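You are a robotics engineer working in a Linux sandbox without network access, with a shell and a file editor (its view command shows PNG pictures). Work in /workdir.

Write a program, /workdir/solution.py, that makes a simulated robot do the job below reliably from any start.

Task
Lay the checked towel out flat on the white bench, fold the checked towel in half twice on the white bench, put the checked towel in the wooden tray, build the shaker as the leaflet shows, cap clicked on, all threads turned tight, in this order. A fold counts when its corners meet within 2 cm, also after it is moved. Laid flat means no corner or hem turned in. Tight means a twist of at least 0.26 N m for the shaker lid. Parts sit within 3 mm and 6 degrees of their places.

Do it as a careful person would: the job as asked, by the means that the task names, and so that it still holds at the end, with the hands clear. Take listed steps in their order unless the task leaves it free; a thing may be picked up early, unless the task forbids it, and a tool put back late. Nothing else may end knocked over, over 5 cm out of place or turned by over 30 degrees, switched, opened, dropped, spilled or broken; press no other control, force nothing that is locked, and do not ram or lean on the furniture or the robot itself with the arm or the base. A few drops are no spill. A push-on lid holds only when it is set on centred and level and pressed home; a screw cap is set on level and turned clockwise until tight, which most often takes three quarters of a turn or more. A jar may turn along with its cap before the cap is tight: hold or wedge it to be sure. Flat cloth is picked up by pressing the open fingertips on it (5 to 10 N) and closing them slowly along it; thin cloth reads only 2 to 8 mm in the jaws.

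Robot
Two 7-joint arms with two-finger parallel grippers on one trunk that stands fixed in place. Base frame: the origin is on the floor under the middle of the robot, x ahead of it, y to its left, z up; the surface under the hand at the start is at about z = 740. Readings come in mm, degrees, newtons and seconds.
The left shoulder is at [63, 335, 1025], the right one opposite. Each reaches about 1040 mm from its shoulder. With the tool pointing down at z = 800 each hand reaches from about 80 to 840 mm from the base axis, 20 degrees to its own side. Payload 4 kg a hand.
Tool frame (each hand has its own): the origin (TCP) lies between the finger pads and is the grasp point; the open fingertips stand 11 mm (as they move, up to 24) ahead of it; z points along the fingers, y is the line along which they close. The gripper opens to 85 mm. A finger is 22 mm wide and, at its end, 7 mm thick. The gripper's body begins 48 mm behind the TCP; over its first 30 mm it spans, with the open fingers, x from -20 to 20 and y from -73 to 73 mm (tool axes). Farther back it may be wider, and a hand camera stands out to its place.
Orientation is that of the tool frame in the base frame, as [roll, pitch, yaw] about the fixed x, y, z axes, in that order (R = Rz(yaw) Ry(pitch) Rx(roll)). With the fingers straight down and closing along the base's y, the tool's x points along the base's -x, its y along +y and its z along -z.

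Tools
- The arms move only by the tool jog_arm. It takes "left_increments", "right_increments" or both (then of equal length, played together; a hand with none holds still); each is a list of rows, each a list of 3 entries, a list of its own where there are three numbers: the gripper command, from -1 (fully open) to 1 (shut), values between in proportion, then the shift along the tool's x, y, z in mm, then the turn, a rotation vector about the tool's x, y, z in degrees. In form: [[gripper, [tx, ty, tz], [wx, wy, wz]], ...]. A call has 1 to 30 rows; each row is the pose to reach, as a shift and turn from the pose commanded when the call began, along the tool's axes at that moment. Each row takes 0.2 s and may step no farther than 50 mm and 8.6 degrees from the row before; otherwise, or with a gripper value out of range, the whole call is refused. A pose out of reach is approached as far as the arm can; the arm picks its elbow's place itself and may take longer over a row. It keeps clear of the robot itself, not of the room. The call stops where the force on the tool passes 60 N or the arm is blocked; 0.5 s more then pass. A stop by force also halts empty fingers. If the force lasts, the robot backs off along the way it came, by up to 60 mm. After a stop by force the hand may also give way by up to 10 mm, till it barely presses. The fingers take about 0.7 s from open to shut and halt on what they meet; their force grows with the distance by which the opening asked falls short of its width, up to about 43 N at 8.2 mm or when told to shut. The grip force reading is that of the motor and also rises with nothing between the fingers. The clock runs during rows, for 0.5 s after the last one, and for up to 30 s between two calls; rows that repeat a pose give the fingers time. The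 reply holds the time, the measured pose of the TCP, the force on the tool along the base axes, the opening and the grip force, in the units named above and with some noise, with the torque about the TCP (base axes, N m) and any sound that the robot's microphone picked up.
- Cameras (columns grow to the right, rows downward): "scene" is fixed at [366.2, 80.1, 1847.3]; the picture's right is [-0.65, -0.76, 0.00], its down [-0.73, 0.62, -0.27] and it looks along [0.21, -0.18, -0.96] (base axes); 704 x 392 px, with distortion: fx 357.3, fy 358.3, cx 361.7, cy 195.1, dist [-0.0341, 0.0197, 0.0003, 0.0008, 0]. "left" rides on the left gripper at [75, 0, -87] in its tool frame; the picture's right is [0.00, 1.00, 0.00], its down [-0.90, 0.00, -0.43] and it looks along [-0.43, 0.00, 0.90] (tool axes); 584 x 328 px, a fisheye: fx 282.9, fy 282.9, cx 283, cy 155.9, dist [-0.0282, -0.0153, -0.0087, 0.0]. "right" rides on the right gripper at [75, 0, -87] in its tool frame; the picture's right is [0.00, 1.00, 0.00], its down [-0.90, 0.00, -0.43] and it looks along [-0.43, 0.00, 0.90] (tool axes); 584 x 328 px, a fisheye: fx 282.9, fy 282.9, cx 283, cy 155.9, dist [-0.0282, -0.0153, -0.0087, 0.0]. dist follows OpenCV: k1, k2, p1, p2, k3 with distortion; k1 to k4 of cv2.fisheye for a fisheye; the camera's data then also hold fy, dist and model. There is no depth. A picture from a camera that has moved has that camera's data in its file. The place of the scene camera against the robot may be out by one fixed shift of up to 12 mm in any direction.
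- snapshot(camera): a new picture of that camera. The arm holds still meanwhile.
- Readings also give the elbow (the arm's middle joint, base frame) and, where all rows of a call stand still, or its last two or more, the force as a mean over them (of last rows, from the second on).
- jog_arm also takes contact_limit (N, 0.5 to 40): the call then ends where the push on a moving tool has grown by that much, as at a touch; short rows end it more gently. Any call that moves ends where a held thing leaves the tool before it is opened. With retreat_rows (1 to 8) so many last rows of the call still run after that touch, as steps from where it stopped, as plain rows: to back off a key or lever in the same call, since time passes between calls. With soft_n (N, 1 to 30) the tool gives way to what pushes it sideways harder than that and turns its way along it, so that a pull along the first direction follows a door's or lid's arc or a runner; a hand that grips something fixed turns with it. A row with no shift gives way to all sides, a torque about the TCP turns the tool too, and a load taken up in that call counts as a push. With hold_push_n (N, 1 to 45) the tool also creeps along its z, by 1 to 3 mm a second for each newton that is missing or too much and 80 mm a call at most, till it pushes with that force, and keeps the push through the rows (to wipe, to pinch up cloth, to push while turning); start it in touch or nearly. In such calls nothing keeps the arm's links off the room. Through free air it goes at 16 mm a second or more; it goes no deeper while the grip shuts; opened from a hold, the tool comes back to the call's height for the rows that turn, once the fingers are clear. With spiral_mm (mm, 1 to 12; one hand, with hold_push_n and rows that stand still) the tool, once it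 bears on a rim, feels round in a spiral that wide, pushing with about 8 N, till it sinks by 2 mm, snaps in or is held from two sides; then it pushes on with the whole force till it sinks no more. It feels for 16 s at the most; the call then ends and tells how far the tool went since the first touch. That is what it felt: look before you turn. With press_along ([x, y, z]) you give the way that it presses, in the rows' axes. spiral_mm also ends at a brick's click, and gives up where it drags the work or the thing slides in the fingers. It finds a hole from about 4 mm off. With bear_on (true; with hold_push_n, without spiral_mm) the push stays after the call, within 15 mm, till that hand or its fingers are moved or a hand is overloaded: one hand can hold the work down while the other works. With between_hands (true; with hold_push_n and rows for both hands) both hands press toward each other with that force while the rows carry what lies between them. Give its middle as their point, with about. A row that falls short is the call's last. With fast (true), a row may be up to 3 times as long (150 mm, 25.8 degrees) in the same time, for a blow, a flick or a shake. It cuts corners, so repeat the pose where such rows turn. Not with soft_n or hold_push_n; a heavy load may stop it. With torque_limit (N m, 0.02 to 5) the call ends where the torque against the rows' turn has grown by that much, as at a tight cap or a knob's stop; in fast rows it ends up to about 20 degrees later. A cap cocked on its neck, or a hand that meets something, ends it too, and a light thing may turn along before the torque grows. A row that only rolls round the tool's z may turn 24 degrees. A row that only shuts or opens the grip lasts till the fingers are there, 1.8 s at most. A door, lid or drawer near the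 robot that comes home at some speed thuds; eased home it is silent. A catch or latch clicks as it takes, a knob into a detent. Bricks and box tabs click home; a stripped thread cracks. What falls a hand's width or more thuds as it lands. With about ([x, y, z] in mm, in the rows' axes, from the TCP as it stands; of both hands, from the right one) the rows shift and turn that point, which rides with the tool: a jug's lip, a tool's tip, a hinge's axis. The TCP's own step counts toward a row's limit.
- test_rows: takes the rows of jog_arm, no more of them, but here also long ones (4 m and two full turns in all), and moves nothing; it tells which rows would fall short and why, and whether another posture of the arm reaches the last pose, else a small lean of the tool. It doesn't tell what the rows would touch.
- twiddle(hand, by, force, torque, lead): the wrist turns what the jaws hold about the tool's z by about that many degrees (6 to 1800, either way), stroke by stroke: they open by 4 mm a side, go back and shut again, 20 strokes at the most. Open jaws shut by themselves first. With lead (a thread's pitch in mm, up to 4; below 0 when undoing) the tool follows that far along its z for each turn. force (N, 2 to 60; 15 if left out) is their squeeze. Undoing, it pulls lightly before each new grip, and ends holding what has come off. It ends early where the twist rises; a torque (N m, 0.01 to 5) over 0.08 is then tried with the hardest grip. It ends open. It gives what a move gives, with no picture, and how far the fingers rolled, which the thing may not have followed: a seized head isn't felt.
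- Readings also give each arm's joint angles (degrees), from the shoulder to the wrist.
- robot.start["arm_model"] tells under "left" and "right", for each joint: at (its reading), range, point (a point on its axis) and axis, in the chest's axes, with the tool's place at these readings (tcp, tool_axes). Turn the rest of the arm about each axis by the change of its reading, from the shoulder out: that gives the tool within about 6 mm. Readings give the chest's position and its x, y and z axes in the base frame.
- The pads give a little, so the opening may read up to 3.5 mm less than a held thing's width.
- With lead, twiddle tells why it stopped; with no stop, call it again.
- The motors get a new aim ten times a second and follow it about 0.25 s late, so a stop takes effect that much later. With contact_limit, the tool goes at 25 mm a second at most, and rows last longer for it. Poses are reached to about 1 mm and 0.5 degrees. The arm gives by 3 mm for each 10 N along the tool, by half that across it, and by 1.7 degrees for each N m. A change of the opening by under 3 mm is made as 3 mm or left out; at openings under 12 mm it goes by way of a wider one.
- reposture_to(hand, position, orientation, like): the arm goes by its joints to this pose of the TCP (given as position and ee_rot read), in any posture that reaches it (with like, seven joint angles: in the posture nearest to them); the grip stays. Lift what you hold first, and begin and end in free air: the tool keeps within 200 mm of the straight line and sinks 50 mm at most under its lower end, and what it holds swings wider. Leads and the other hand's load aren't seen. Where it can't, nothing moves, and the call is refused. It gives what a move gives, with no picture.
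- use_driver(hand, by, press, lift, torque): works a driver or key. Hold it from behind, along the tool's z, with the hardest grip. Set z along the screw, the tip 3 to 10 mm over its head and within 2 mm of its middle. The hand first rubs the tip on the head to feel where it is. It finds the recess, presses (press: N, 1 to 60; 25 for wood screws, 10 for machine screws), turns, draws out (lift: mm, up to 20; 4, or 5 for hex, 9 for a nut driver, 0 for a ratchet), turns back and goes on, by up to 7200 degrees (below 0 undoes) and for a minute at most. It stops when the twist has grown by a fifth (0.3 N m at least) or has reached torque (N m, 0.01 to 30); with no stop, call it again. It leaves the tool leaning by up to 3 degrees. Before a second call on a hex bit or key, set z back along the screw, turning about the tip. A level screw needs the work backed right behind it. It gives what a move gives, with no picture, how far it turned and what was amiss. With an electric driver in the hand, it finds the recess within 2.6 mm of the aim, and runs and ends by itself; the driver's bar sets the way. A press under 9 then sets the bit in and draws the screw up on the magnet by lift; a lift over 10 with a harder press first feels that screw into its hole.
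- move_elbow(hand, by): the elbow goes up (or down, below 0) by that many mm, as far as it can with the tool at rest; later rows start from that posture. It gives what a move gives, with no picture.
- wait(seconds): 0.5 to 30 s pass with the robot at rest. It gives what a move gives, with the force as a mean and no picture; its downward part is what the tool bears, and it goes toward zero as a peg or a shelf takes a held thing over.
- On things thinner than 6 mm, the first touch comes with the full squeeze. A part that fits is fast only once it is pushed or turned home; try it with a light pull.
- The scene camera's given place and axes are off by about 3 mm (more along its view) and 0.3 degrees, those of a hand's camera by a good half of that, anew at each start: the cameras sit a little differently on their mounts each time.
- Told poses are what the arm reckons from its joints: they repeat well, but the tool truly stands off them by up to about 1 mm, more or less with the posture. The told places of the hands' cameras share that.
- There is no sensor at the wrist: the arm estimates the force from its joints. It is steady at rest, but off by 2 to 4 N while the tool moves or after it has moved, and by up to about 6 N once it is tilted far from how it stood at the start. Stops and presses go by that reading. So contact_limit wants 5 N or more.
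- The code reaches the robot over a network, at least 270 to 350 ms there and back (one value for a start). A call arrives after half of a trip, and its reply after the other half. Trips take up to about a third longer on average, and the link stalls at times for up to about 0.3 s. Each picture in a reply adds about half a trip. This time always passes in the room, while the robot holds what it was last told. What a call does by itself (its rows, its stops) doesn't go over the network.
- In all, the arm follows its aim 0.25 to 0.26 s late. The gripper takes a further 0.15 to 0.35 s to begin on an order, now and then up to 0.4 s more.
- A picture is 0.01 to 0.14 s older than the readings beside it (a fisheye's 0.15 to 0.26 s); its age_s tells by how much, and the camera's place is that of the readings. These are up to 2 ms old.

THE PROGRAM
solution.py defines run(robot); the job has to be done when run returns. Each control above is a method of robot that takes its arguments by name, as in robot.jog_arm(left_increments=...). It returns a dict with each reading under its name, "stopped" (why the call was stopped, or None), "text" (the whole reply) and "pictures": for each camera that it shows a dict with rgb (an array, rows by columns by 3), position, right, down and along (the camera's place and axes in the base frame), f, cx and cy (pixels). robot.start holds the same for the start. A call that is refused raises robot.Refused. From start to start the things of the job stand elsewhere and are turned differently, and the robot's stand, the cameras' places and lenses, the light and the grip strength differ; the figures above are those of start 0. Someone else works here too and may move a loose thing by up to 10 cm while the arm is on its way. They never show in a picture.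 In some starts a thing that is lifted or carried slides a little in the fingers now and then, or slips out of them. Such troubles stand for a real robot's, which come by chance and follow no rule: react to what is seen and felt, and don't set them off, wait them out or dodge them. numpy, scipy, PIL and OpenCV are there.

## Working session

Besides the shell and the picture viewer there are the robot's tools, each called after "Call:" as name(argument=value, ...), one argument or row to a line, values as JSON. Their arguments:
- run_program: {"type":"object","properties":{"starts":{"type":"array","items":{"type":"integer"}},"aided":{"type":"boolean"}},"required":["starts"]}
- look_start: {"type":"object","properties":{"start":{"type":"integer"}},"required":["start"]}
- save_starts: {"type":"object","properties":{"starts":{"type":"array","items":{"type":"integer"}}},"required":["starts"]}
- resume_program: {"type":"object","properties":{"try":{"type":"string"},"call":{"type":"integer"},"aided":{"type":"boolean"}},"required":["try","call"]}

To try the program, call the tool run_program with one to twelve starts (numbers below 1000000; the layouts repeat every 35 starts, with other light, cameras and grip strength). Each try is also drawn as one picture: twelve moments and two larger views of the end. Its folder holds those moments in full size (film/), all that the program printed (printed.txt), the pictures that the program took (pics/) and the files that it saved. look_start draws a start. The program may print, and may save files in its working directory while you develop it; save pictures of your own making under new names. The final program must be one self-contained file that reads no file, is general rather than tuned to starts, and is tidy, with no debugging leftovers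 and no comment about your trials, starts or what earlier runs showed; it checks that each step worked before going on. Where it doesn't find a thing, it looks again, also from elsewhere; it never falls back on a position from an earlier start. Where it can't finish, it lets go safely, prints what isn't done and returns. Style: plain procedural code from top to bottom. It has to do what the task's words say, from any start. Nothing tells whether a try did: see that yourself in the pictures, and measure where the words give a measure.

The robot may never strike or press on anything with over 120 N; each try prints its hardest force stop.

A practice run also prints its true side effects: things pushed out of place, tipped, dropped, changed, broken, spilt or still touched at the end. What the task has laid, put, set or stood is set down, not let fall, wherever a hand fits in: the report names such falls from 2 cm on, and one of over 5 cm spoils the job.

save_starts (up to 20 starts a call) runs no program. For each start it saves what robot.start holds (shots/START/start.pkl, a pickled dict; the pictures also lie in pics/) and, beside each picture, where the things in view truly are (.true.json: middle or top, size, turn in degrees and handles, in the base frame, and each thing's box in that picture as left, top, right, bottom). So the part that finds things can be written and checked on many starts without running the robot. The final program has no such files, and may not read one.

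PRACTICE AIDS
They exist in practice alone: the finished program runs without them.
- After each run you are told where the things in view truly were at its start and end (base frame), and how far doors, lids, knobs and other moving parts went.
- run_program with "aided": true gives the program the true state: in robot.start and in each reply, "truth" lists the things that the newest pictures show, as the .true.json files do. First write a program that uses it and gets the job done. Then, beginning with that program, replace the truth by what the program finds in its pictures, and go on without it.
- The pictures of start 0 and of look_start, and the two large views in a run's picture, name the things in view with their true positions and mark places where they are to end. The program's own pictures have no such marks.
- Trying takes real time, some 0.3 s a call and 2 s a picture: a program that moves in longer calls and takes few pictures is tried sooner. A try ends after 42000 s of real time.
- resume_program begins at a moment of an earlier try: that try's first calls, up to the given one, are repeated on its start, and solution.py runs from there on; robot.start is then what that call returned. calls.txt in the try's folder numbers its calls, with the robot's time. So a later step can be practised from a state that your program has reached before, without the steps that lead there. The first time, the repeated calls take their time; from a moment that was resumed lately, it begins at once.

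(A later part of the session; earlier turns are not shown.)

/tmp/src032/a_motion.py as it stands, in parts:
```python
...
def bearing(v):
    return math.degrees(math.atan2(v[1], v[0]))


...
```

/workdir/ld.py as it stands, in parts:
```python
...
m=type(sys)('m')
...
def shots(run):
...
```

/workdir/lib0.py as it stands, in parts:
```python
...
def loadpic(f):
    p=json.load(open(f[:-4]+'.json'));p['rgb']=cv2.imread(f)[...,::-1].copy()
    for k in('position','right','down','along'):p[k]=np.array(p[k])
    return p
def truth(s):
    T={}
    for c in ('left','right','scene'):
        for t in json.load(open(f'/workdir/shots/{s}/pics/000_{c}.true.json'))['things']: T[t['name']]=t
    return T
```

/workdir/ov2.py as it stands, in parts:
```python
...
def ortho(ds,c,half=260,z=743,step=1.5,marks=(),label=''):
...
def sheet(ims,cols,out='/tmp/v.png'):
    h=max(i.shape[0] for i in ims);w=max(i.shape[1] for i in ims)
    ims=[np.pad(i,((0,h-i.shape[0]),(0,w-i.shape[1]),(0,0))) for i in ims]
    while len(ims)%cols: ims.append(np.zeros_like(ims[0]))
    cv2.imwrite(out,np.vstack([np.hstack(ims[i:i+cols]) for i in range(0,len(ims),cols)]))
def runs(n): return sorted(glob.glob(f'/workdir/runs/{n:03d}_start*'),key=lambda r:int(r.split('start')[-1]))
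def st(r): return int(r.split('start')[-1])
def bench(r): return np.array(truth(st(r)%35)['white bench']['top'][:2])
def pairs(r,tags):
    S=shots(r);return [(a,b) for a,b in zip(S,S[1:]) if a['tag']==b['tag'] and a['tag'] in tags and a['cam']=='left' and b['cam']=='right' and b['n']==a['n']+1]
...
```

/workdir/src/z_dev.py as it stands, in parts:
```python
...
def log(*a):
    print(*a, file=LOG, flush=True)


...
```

View /tmp/v.png

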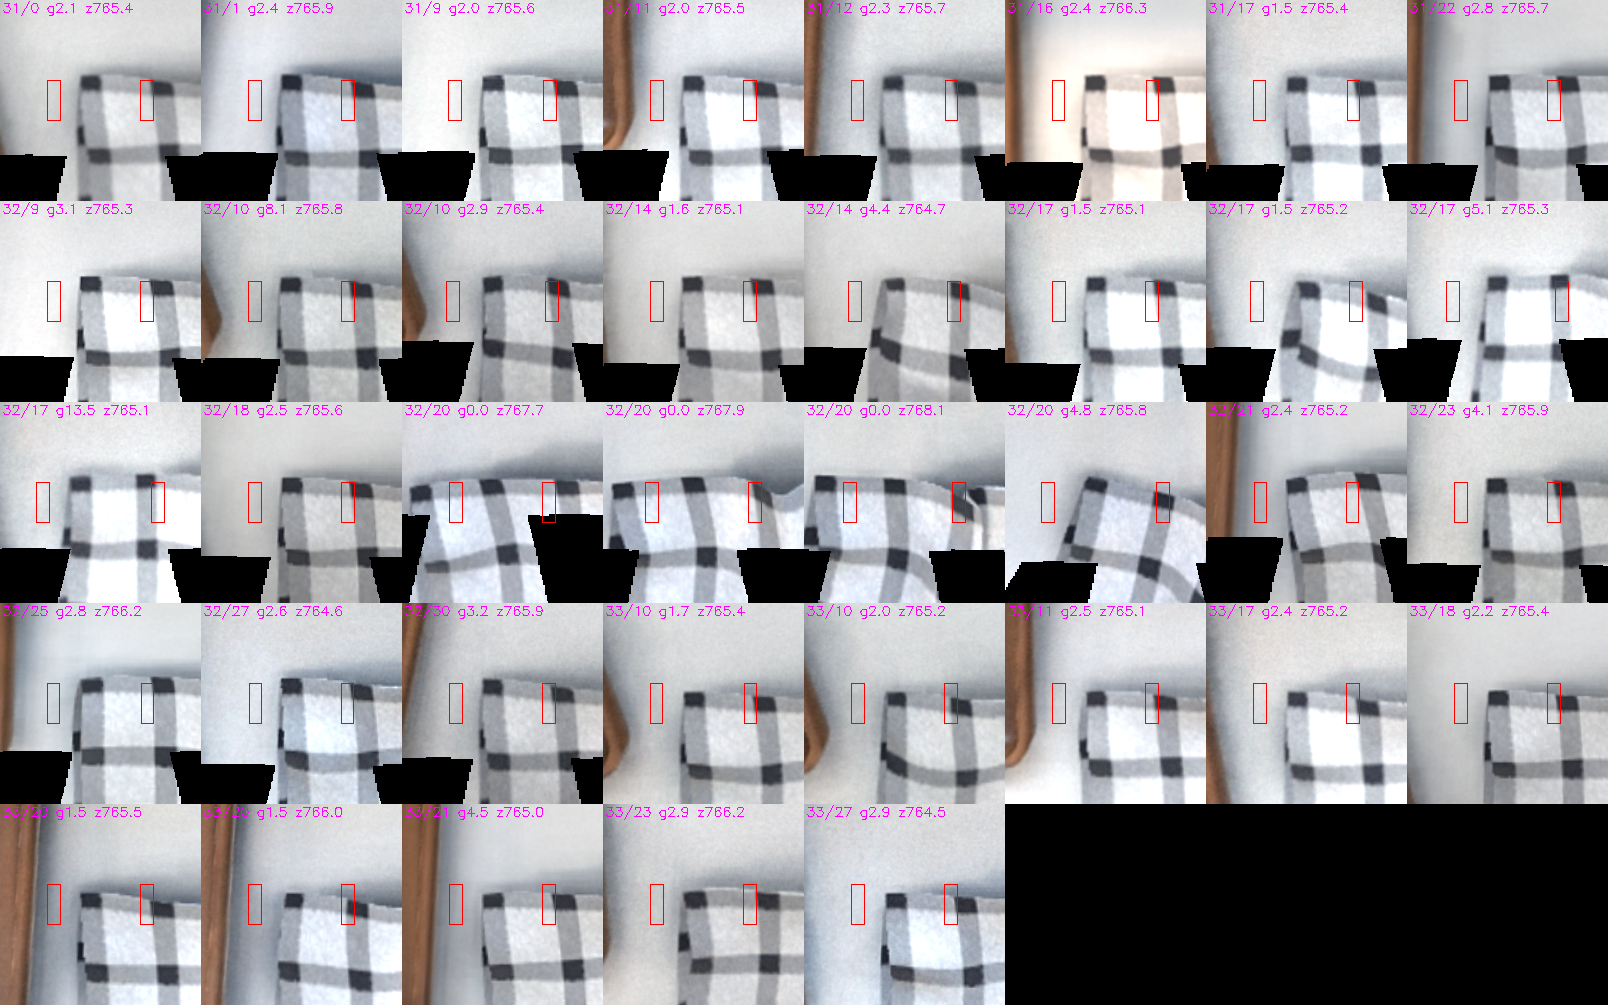

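```bash
cd /workdir; cat > /tmp/c1.py <<'E'
import sys;sys.path.insert(0,'/workdir')
from ov2 import *
ims=[]
for n in map(int,sys.argv[1:]):
  for r in runs(n):
    L=open(r+'/log.txt').read().split('\n')
    k=[i for i,l in enumerate(L) if 'snap left' in l and 'f2 top' in l]
    c=[l for l in L if '>> corners' in l]
    if not k or not c: continue
    P={h:np.array(json.loads(re.search(r' %s (\[.*?\])'%h,[x for x in L[:k[0]] if re.match(r'\d+ t \S+ %s '%h,x)][-1])[1])) for h in 'lr'}
    v=[np.array(list(map(float,re.findall(r'-?\d+\.',x)))) for x in (c[0],c[-1])]
    g=[l.split()[-1] for l in L if '>> scoop' in l]
    print(n,st(r),g,'near dy',(P['l'][1]-v[0][1]).round(),'far dy',(P['r'][1]-v[0][3]).round(),'z',P['l'][2]-764,P['r'][2]-764,'span',(P['r']-P['l'])[0].round(),'slid',v[1]-v[0])
    S=[d for d in shots(r) if d['tag'] in('packet','f2 open','f2 done','f2') and d['cam']=='right']
    if S:
        d=S[0];ims.append(ortho([d],[(v[1][0]+v[1][2])/2,(v[1][1]+v[1][3])/2+80],150,747,1.1,label=f'{n}/{st(r)} {g[-1]} dy{(P["r"][1]-v[0][3]).round()} {d["tag"]}'))
sheet(ims,6)
E
python3 /tmp/c1.py 31 32 33; sed -n '/^def fold_along/,/^def /p' /tmp/src031/c_towel.py | sed -n 1,50p | grep -n "flap(\|approach(\|for short"
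```

```text
31 0 ['2.1'] near dy 192.0 far dy 201.0 z 126.5 129.60000000000002 span 207.0 slid [  0.   6.   0. -17.]
31 1 ['2.4'] near dy 165.0 far dy 200.0 z 141.70000000000005 144.60000000000002 span 211.0 slid [ 0. -8.  0. -3.]
31 9 ['2.0'] near dy 179.0 far dy 205.0 z 141.10000000000002 144.79999999999995 span 204.0 slid [  0.   1.   0. -19.]
31 11 ['2.0'] near dy 177.0 far dy 202.0 z 124.79999999999995 128.89999999999998 span 206.0 slid [  0.  -2.   0. -12.]
31 12 ['2.3'] near dy 178.0 far dy 201.0 z 134.5 136.29999999999995 span 210.0 slid [  0.  -3.   0. -16.]
31 16 ['2.4'] near dy 172.0 far dy 204.0 z 141.70000000000005 145.60000000000002 span 211.0 slid [  0.  -3.   0. -11.]
31 17 ['1.5'] near dy 175.0 far dy 195.0 z 133.70000000000005 137.5 span 214.0 slid [ 0. -2.  0. -1.]
31 22 ['2.8'] near dy 175.0 far dy 201.0 z 142.0 145.10000000000002 span 211.0 slid [ 0.  0.  0. -1.]
32 9 ['3.1'] near dy 166.0 far dy 197.0 z 133.5 145.5 span 208.0 slid [ 0. -7.  0.  5.]
32 10 ['8.1', '2.9'] near dy 176.0 far dy 197.0 z 133.0 144.20000000000005 span 207.0 slid [ 0. -4.  0.  0.]
32 14 ['1.6', '4.4'] near dy 168.0 far dy 186.0 z 134.10000000000002 144.70000000000005 span 211.0 slid [ 0.  1.  0. -2.]
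32 18 ['2.5'] near dy 165.0 far dy 198.0 z 134.39999999999998 144.20000000000005 span 207.0 slid [ 0. -6.  0.  4.]
32 20 ['0.0', '0.0', '0.0', '4.8'] near dy 159.0 far dy 189.0 z 133.5 146.70000000000005 span 203.0 slid [ 0. -6.  0.  3.]
32 21 ['2.4'] near dy 179.0 far dy 192.0 z 134.20000000000005 145.29999999999995 span 196.0 slid [0. 2. 0. 3.]
32 23 ['4.1'] near dy 168.0 far dy 184.0 z 133.89999999999998 144.20000000000005 span 208.0 slid [0. 5. 0. 3.]
32 25 ['2.8'] near dy 164.0 far dy 195.0 z 134.0 144.5 span 209.0 slid [ 0. -1.  0. -2.]
32 27 ['2.6'] near dy 168.0 far dy 202.0 z 133.29999999999995 144.79999999999995 span 208.0 slid [ 0. -8.  0.  7.]
32 30 ['3.2'] near dy 164.0 far dy 206.0 z 133.79999999999995 144.5 span 209.0 slid [ 0. -6.  0.  2.]
33 10 ['1.7', '2.0'] near dy 169.0 far dy 193.0 z 133.89999999999998 145.10000000000002 span 215.0 slid [ 0. -2.  0. -4.]
33 11 ['2.5'] near dy 185.0 far dy 200.0 z 134.20000000000005 145.0 span 212.0 slid [ 0. -1.  0. -5.]
33 17 ['2.4'] near dy 166.0 far dy 183.0 z 133.79999999999995 144.10000000000002 span 220.0 slid [ 0. -1.  0. -3.]
33 18 ['2.2'] near dy 155.0 far dy 199.0 z 134.39999999999998 144.79999999999995 span 214.0 slid [  0. -10.   0.   8.]
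33 21 ['4.5'] near dy 180.0 far dy 187.0 z 132.89999999999998 145.10000000000002 span 210.0 slid [ 0.  4.  0. -6.]
33 23 ['2.9'] near dy 185.0 far dy 190.0 z 134.20000000000005 146.0 span 212.0 slid [ 0. -2.  0.  3.]
33 27 ['2.9'] near dy 159.0 far dy 185.0 z 133.5 144.39999999999998 span 212.0 slid [ 0. -1.  0. -6.]
9:    def flap(x, y, z, far_y, left_roll, right_roll, count):
14:    flap(x, y, 45, (y + tip("right")[1]) / 2, -20, -10, 6)
15:    flap(x, rest + 255, 76, rest + 252, -10, -5, 8)
16:    flap(x, rest + 182, HIGH, rest + 179, 0, 0, 6)
28:    def approach(short, z, roll, count):
31:        flap(x, y + short, z, (far + (24 - OVER) * left_of(along))[1] + short, roll, roll * 8 / 7, count)
32:    approach(140, HIGH - 4, 0, 2)
33:    for short, z, roll, count in ((PULLS[0], 42, 26, 9), (PULLS[1], 22, 31, 4)):
35:        approach(short, z, roll, count)
40:    approach(0, 12, 35, 5)
```

View /tmp/v.png

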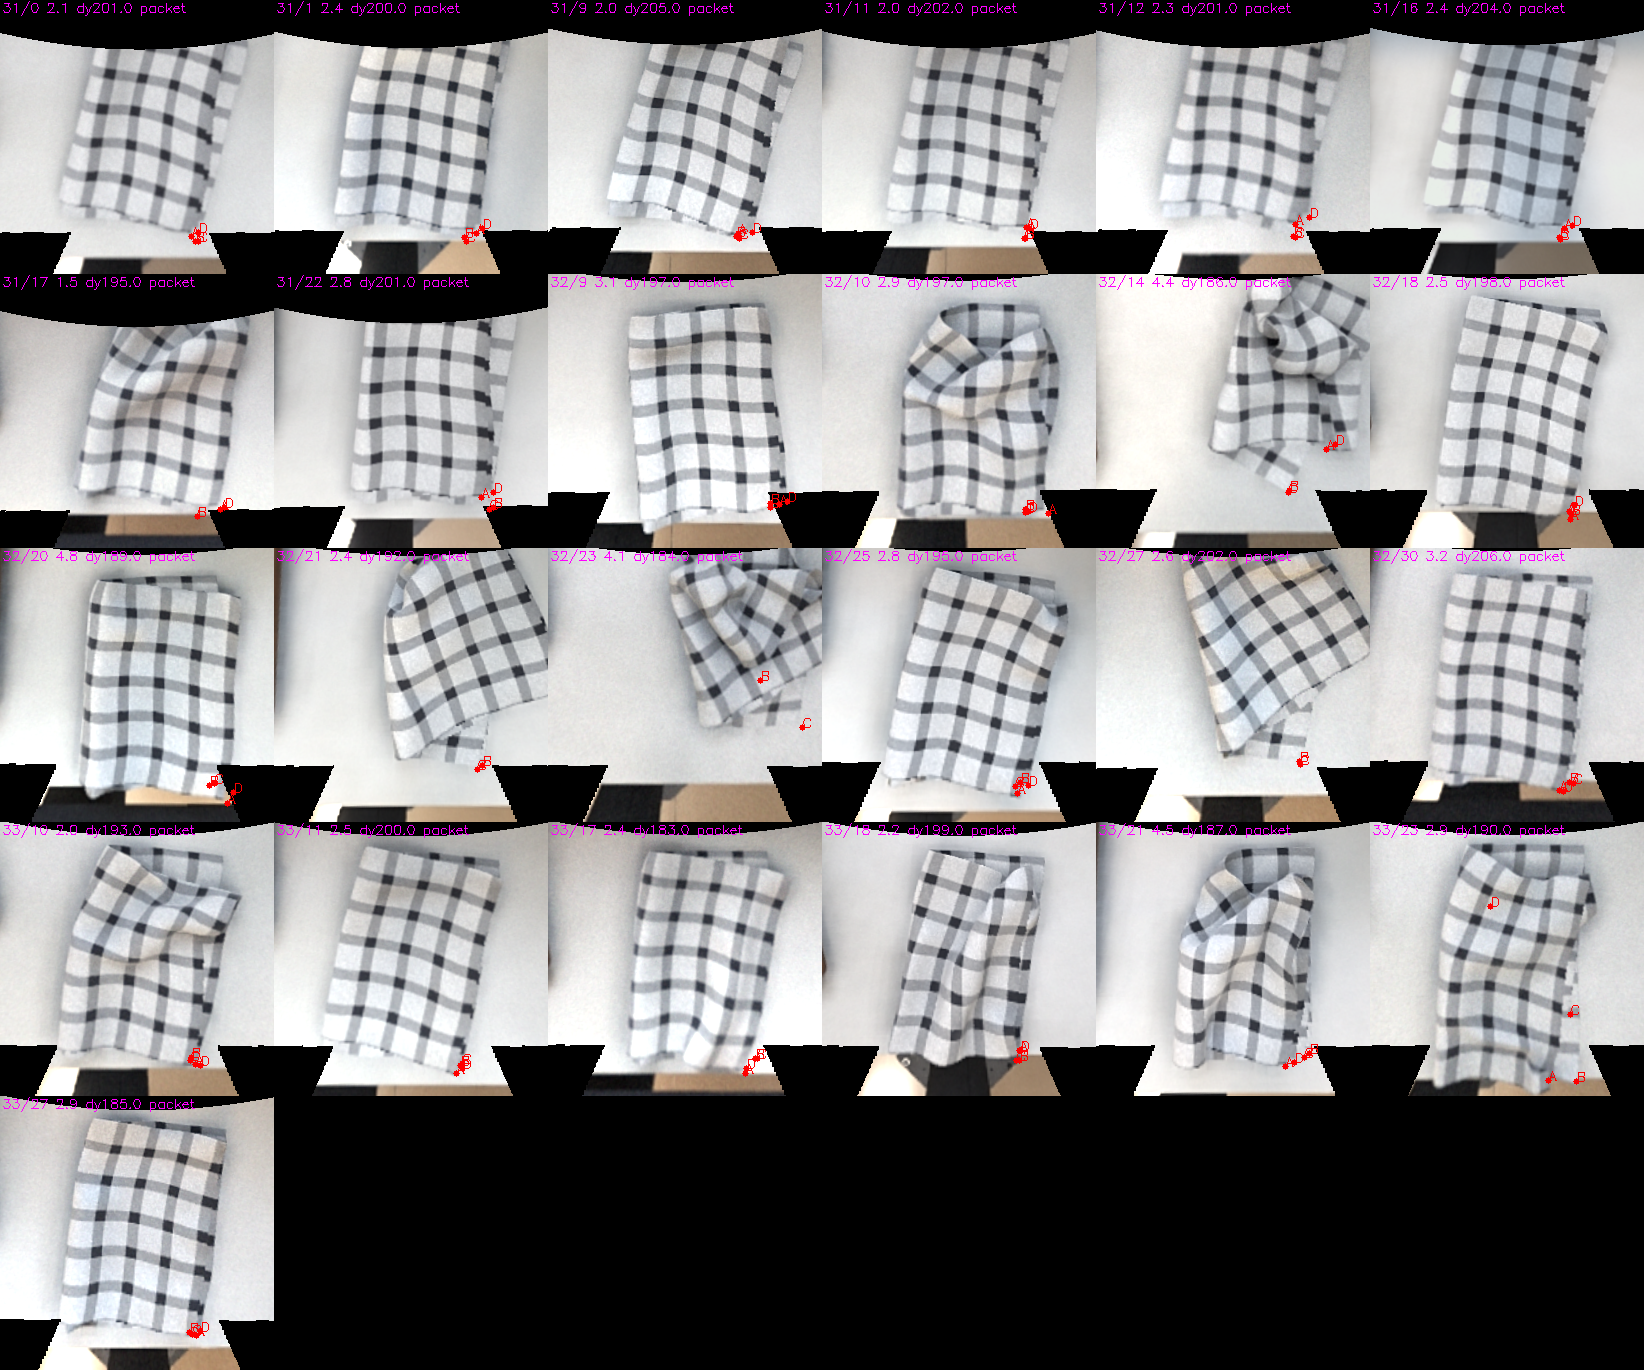

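```bash
cd /workdir; cat > /tmp/c2.py <<'E'
import sys;sys.path.insert(0,'/workdir')
from ov2 import *
ims=[]
for n in map(int,sys.argv[2:]):
  for r in runs(n):
    g=[l.split()[-1] for l in open(r+'/log.txt') if '>> scoop' in l]
    S=[d for d in shots(r) if d['tag']==sys.argv[1] and d['cam']=='right']
    if S:
        d=S[0];p=loadpic(d['f']);cx=int(p['cx']);im=cv2.imread(d['f'])[140:325,cx-42:cx+42]
        im=np.uint8(255*(im/255.)**.6)
        im=cv2.resize(im,None,fx=2.4,fy=2.4,interpolation=cv2.INTER_CUBIC);cv2.putText(im,f'{n}/{st(r)} {g[-1]}',(2,14),0,.5,(255,0,255),1);ims.append(im)
sheet(ims,9)
E
python3 /tmp/c2.py "f2 top" 31 32 33 && echo ok
```

```text
ok
```

View /tmp/v.png

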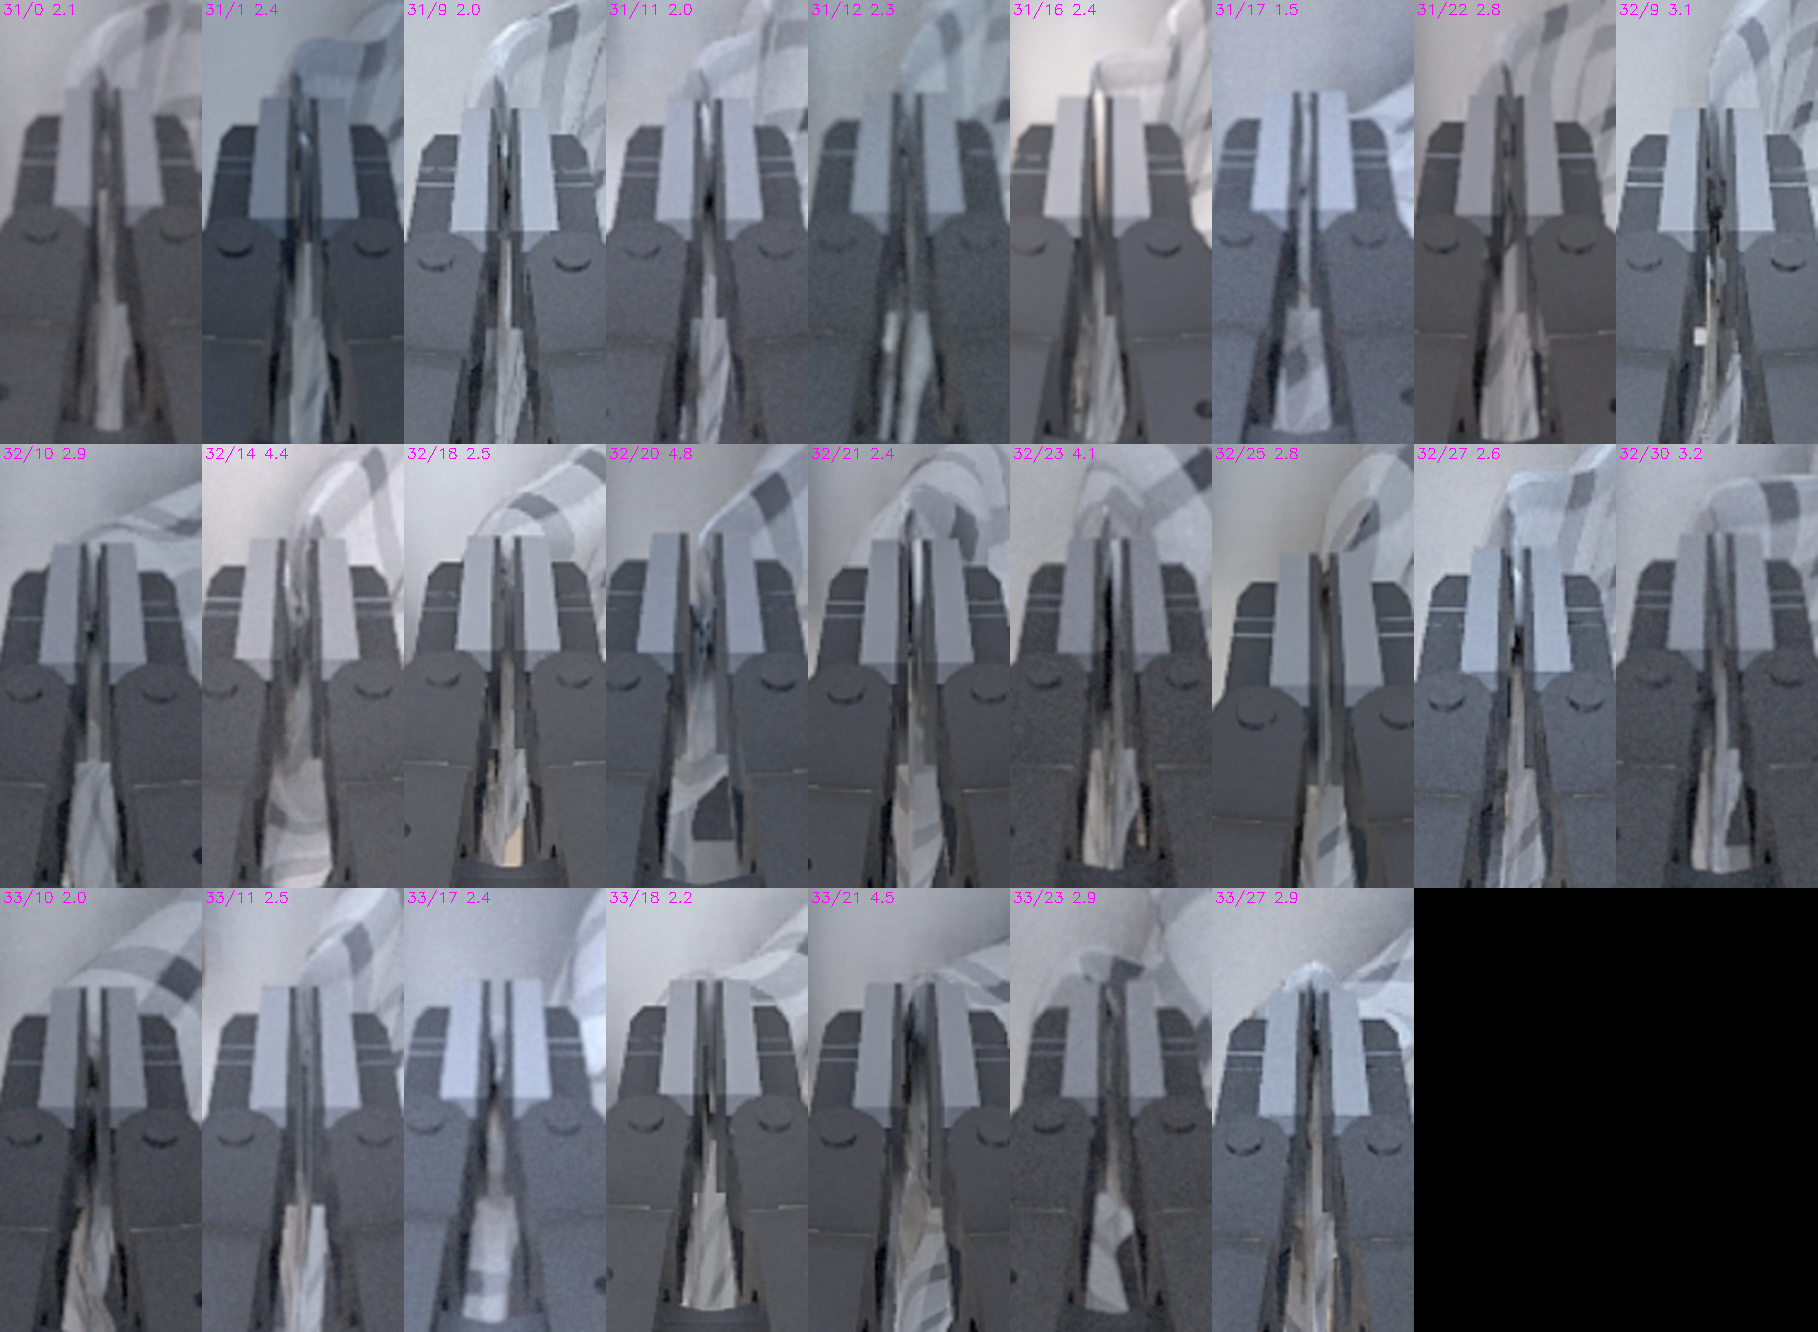

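```bash
cd /workdir; cat > /tmp/c3.py <<'E'
import sys;sys.path.insert(0,'/workdir')
from ov2 import *
from scipy.spatial.transform import Rotation as R
def tipat(L,n,h):
    x=[x for x in L if re.match(r'\d+ t \S+ %s '%h,x) and int(x.split()[0])<n][-1]
    a=re.search(r' %s (\[.*?\]) (\[.*?\])'%h,x);return np.array(json.loads(a[1]))+24*R.from_euler('xyz',json.loads(a[2]),degrees=True).as_matrix()[:,2]
f=lambda v:' '.join('%4d'%round(a) for a in np.atleast_1d(v))
print('run     | f1 A,D-finger, zA | shut A,D | top A,D | far-A far-D span | laid: A-tip xy, tip-C xy | open A-C D-C | rot')
for n in map(int,sys.argv[1:]):
  for r in runs(n):
    L=open(r+'/log.txt').read().split('\n');S=shots(r);g=lambda t:([d for d in S if d['tag']==t and 'T' in d] or [None])[-1]
    if not g('f2 top') or not g('f2 laid'): continue
    sh,top,la,op=g('c shut'),g('f2 top'),g('f2 laid'),g('f2 open')
    t0=tipat(L,sh['n'],'l');t1=tipat(L,top['n'],'l');r1=tipat(L,top['n'],'r');t2=tipat(L,la['n'],'l')
    c=[l for l in L if '>> corners' in l][-1];v=np.array(list(map(float,re.findall(r'-?\d+\.',c))))
    print('%d/%-2d'%(n,st(r)),'|',f(g('f1')['T'][[0,3],0]-t0[0]),f(g('f1')['T'][0,2]-740),'|',f(sh['T'][[0,3],0]-t0[0]),'|',f(top['T'][[0,3],0]-t1[0]),'|',f(r1[0]-top['T'][[0,3],0]),f(r1[0]-t1[0]),'|',f((la['T'][0]-t2)[:2]),f((t2-la['T'][2])[:2]),'|',f((op['T'][0]-op['T'][2])[:2]),f((op['T'][3]-op['T'][2])[:2]),'|',f(m.bearing(v[2:]-v[:2])),'| near-C',f(v[:2]-la['T'][2][:2]))
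E
python3 /tmp/c3.py 31 32 33
```

```text
run     | f1 A,D-finger, zA | shut A,D | top A,D | far-A far-D span | laid: A-tip xy, tip-C xy | open A-C D-C | rot
31/0  |   -6   -3   -4 |   -1    2 |   -4   -1 |  211  208  207 |   -3  -11   15   22 |    6    8   10    0 |   -9 | near-C    0    6
31/1  |   -5   -5   -2 |   13   12 |   13   12 |  198  199  211 |   12  -22   16   18 |   10  -12   14  -18 |   -8 | near-C    0   -2
31/9  |   -5   -5   -8 |   -2    2 |   -2    2 |  206  202  204 |   -4   -7   15   19 |    7    1    7  -14 |  -12 | near-C   -1    8
31/11 |   -8   -5   -7 |   -2    1 |   -4   -1 |  210  207  206 |   -5  -11   13   28 |   12   -3   10   -6 |  -10 | near-C   -3   12
31/12 |   -3   -3  -10 |   -2    3 |   -3    0 |  214  211  210 |   -3   -8   12   22 |   14    0   22  -15 |   -9 | near-C   -3    7
31/16 |   -6   -5   -8 |    9    9 |    7    7 |  204  204  211 |    6  -14   16   19 |   12   -5   15  -13 |  -11 | near-C   -1    0
31/17 |   -6   -5   -6 |   11   13 |    4    5 |  210  209  214 |    3  -16   11   15 |   19  -24   15  -28 |   -5 | near-C   -3    2
31/22 |   -1   -4  -12 |    7   12 |    4   10 |  206  201  211 |    4  -12    8   40 |   14    9   19   -4 |   -8 | near-C   -7   24
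32/9  |   -7   -6   -5 |   12   11 |   12   12 |  196  196  208 |   11  -13   -5   54 |    2   -7    5  -16 |   -6 | near-C   -8   26
32/10 |   -5   -3   -9 |    5    7 |   -2    1 |  209  206  207 |   -2  -18    0   33 |    0    0    2   -2 |   -5 | near-C   -3    4
32/14 |   -6   -7   -1 |   11   15 |    5   10 |  206  202  211 |    5  -20    1   22 |   29   25   39   23 |   -6 | near-C   -2   -7
32/18 |   -5   -6   -3 |   12    8 |   11    7 |  196  200  207 |   11  -17    1   33 |    4    0    7   -5 |   -7 | near-C   -2    5
32/20 |   -4   -3  -11 |    6    6 |   -1   -2 |  204  205  203 |   -2  -19   -5   47 |  -25    1  -11  -20 |   -6 | near-C   -8   18
32/21 |   -4   -4  -11 |   -2    4 |   -2    3 |  198  193  196 |   -2   -8   -7   28 |   29  -26   36  -38 |   -4 | near-C   -9    0
32/23 |   -6   -4   -7 |   12   16 |   11   15 |  197  193  208 |    8  -15   -1   40 |   24  -13   40  -20 |   -7 | near-C   -5   11
32/25 |   -6   -6   -7 |    8   10 |    8   11 |  201  198  209 |    7  -15    3   30 |    5   -5    2  -14 |   -9 | near-C   -1    1
32/27 |   -6   -5   -5 |   14   13 |   14   13 |  195  196  209 |   14  -20    0   34 |   45  -44   49  -46 |   -6 | near-C   -3    5
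32/30 |   -3   -4   -9 |    3    2 |   -5   -6 |  214  215  209 |   -6  -14    1   40 |   -7   15   -9   11 |   -9 | near-C   -4   12
33/10 |   -3   -3  -11 |    7    8 |    0    0 |  215  215  215 |    0  -19    6   23 |   -4   -5   -5  -11 |   -8 | near-C   -1   -6
33/11 |   -6   -4   -8 |   -2    2 |   -2    1 |  214  211  212 |   -3   -8   -2   20 |  -11    6   -6    0 |   -5 | near-C   -6  -10
33/17 |   -2   -3  -10 |    9    7 |    3    2 |  217  218  220 |    3  -19   -3   41 |  -16   13  -11   12 |   -6 | near-C   -8   10
33/18 |   -8   -8   -4 |   11   10 |   12   10 |  203  205  215 |   11  -19    9   29 |   12   -3   12   -4 |   -8 | near-C    2    0
33/21 |   -6   -4  -10 |   -2    3 |   -3    3 |  213  207  210 |   -2   -9   -6   39 |  -10   21   -6   11 |   -5 | near-C  -10   10
33/23 |   -3   34  -54 |   16   36 |    2  104 |  210  108  212 |   -3    6  -61   21 |  -73   24  119   88 |   -1 | near-C  -63   -9
33/27 |   -6   -5   -7 |   11   12 |   12   12 |  202  202  214 |   11  -20    4   28 |   -1   -4    3   -9 |   -9 | near-C   -3   -1
```

```bash
cd /workdir; cat > /tmp/c4.py <<'E'
import sys;sys.path.insert(0,'/workdir')
from ov2 import *
for n in map(int,sys.argv[1:]):
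  for r in runs(n):
    L=open(r+'/log.txt').read().split('\n');b=bench(r);e=b[0]-350
    sc=[l for l in L if '>> scene' in l]
    if not sc: continue
    foot=json.loads(re.findall(r'\[\d+, \d+\]',sc[0])[0])
    for a,c in pairs(r,['flat']):
        i=[k for k,l in enumerate(L) if l.startswith('%d snap'%c['n'])][0]
        rows=[l for l in L[i:i+14] if '>> rows' in l]
        print(n,st(r),'foot',np.array(foot)-int(e),c['open'],'x',(c['T'][:,0]-e).astype(int),'z',c['T'][:,2]-740,rows[0][12:] if rows else '')
E
python3 /tmp/c4.py 30 31 32 33; python3 - <<'E'
import sys;sys.path.insert(0,'/workdir')
from ov2 import *
for s in range(35):
    t=truth(s);b=t['white bench']['top'];k=[n for n in t if 'leaf' in n or 'instr' in n]
    if s==0: print(k,t[k[0]])
    L=t[k[0]];c=L.get('centre') or L.get('top');print(s,[int(c[0]-b[0]+350),int(c[1]-b[1]+306)],int(L['yaw']),end=' | ')
E
```

```text
30 9 foot [420 412] 0.92 x [412 432   5   9] z [1 1 1 1] [8 8 8 8 8 8 8 8 8 8] [10 14 10 24 22 42 20 20]
30 11 foot [444 435] 1.0 x [439 451   7 -14] z [ 1  1  1 -2] [8 8 8 8 8 8 8 8 8 8] [14 14 34 34 36  8 34 28]
30 22 foot [478 478] 1.0 x [468 452  21  14] z [1 1 1 1] [8 8 8 8 8 8 8 8 8 8] [22 34 34 34 32 34 26 28]
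31 0 foot [442 483] 1.0 x [425 427  -2  -7] z [1 1 1 1] [8 8 8 8 8 8 8 8 8 8] [14 20 32 30 34 10 18 16]
31 1 foot [459 426] 0.99 x [432 420 -16 -20] z [  1   3 -11 -11] [8 8 8 8 8 8 8 8 8 8] [18 28 34 32 34  8 32 32]
31 9 foot [420 412] 0.96 x [418 412 -10  -6] z [  3   1 -35 -36] [8 8 8 8 8 8 8 8 8 8] [34 34 34 32 32 34 32 30]
31 11 foot [445 437] 1.0 x [445 454  -4 -10] z [ 1  1  1 -4] [8 8 8 8 8 8 8 8 8 8] [32 34 34 34 34 38 24 30]
31 12 foot [444 403] 0.95 x [414 394  -8  -6] z [  7   1 -36 -37] [8 8 8 8 8 8 8 8 8 8] [18 24 34 32 34 36 32 24]
31 16 foot [427 427] 1.0 x [448 438 -13  -5] z [9 2 0 1] [8 8 8 8 8 8 8 8 8 8] [22 32 34 34 32 32 24 20]
31 17 foot [440 456] 1.0 x [445 457  -1 -10] z [1 1 1 3] [8 8 8 8 8 8 8 8 8 8] [34 36 36 34 32 34 30 30]
31 22 foot [478 478] 1.0 x [466 453  20  15] z [12  1  1  1] [8 8 8 8 8 8 8 8 8 8] [20 26 34 32 34 36 24 22]
31 30 foot [430 405] 0.97 x [414 420 -13   0] z [  4   4 -33 -36] [8 8 8 8 8 8 8 8 8 8] [30 32 32 32 34 36 30 30]
32 2 foot [453 462] 0.99 x [479 460   8  32] z [1 4 1 1] [8 8 8 8 8 8 8 8 8 8] [16 16 14 18 34  8 22 22]
32 2 foot [453 462] 0.54 x [470 463 158 372] z [28  4  1  1] [7 7 6 4 0 0 0 0 0 0] [28 30 34  8 26 10  8 42]
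32 9 foot [423 415] 0.95 x [419 414 -14 -18] z [  1   1 -32 -27] [8 8 8 8 8 8 8 8 8 8] [32 34 34 34 34 36 28 30]
32 10 foot [448 399] 0.94 x [406 414 -13  -4] z [  1   1 -36 -43] [8 8 8 8 8 8 8 8 8 8] [30 32 34 34 34  8 30 32]
32 14 foot [474 466] 0.99 x [483 480  31  39] z [1 1 1 1] [6 8 8 8 8 8 8 8 8 8] [20 14 32  8 14 16 20 18]
32 14 foot [474 466] 0.38 x [471 474 314 305] z [1 3 1 1] [8 8 8 5 0 0 0 0 0 0] [28 16 30  8  8 18 32 30]
32 14 foot [474 466] 0.88 x [450 475  99  93] z [ 1 11  1  1] [8 8 8 8 8 8 8 8 8 8] [28 34 34 32 34  8 18 18]
32 17 foot [440 456] 1.0 x [447 433  -6  -8] z [5 1 1 1] [8 8 8 8 8 8 8 8 8 8] [20 32 36 34 34 34 32 32]
32 18 foot [562 562] 0.96 x [472 468  19  36] z [1 1 1 1] [8 8 8 8 8 8 8 8 8 8] [14 12 16 12 16 18 16 10]
32 18 foot [562 562] 0.58 x [463 471 358 211] z [34 12  1  1] [7 8 8 5 0 0 0 0 0 0] [ 8  8  8  8 18  8  8 36]
32 18 foot [562 562] 1.0 x [468 457  18  14] z [1 1 1 1] [8 8 8 8 8 8 8 8 8 8] [ 8 36 32 32 36 38 24 26]
32 20 foot [417 433] 0.97 x [420 424 -14 -13] z [  6   1 -22 -28] [8 8 8 8 8 8 8 8 8 8] [30 32 34 34 34 36 32 24]
32 21 foot [442 491] 1.0 x [462 446   0   8] z [3 2 1 1] [8 8 8 8 8 8 8 8 8 8] [28  8 36 36 32 30 32 30]
32 23 foot [467 475] 0.99 x [474 478  35  18] z [ 1  1 12  1] [8 8 8 8 8 8 8 8 8 8] [32 32 32 22 32  8 30 28]
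32 25 foot [451 476] 1.0 x [456 455   2   3] z [3 1 1 1] [8 8 8 8 8 8 8 8 8 8] [26 34 36 34 34 34 30 30]
32 27 foot [456 464] 1.0 x [462 459   7   5] z [1 1 1 1] [8 8 8 8 8 8 8 8 8 8] [24 34 36 36 32 34 32 32]
32 30 foot [421 421] 0.99 x [431 432 -16 -17] z [ 16   3 -10  -8] [8 8 8 8 8 8 8 8 8 8] [26 32 32 32 34  8 36 36]
33 10 foot [446 397] 0.92 x [388 402 -16  -3] z [  1   1 -44 -39] [8 8 8 8 8 8 8 8 8 8 0] [30 32 34 32 32  8 14 14]
33 11 foot [445 437] 1.0 x [437 442  -9 -11] z [ 5  3  1 -1] [8 8 8 8 8 8 8 8 8 8 8] [28 34 34 32 36 38 30 28]
33 17 foot [440 456] 1.0 x [447 457   1  -9] z [4 1 1 1] [8 8 8 8 8 8 8 8 8 8 8] [32 34 36 34 34 36 32 32]
33 18 foot [562 562] 1.0 x [479 472  28  24] z [ 3 10  1  1] [8 8 8 8 8 8 8 8 8 8 8] [20 38 38 32 44 40 34 26]
33 20 foot [417 433] 0.97 x [421 425 -21 -11] z [  6   1 -22 -25] [8 8 8 8 8 8 8 8 8 8 0] [30 34 36 34 34 34 30 30]
33 21 foot [440 489] 1.0 x [448 453   0  -9] z [1 1 1 1] [8 8 8 8 8 8 8 8 8 8 8] [34 36 38 38 32 32 30 30]
33 23 foot [560 560] 0.95 x [440 471  34  26] z [1 1 1 1] [8 8 8 8 8 8 8 8 8 8 0] [20 14  8  8 32 42 44 42]
33 27 foot [458 466] 1.0 x [463 461   8   8] z [1 1 1 1] [8 8 8 8 8 8 8 8 8 8 8] [28 34 36 36 34 34 30 30]Traceback (most recent call last):
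  File "<stdin>", line 5, in <module>
IndexError: list index out of range
```

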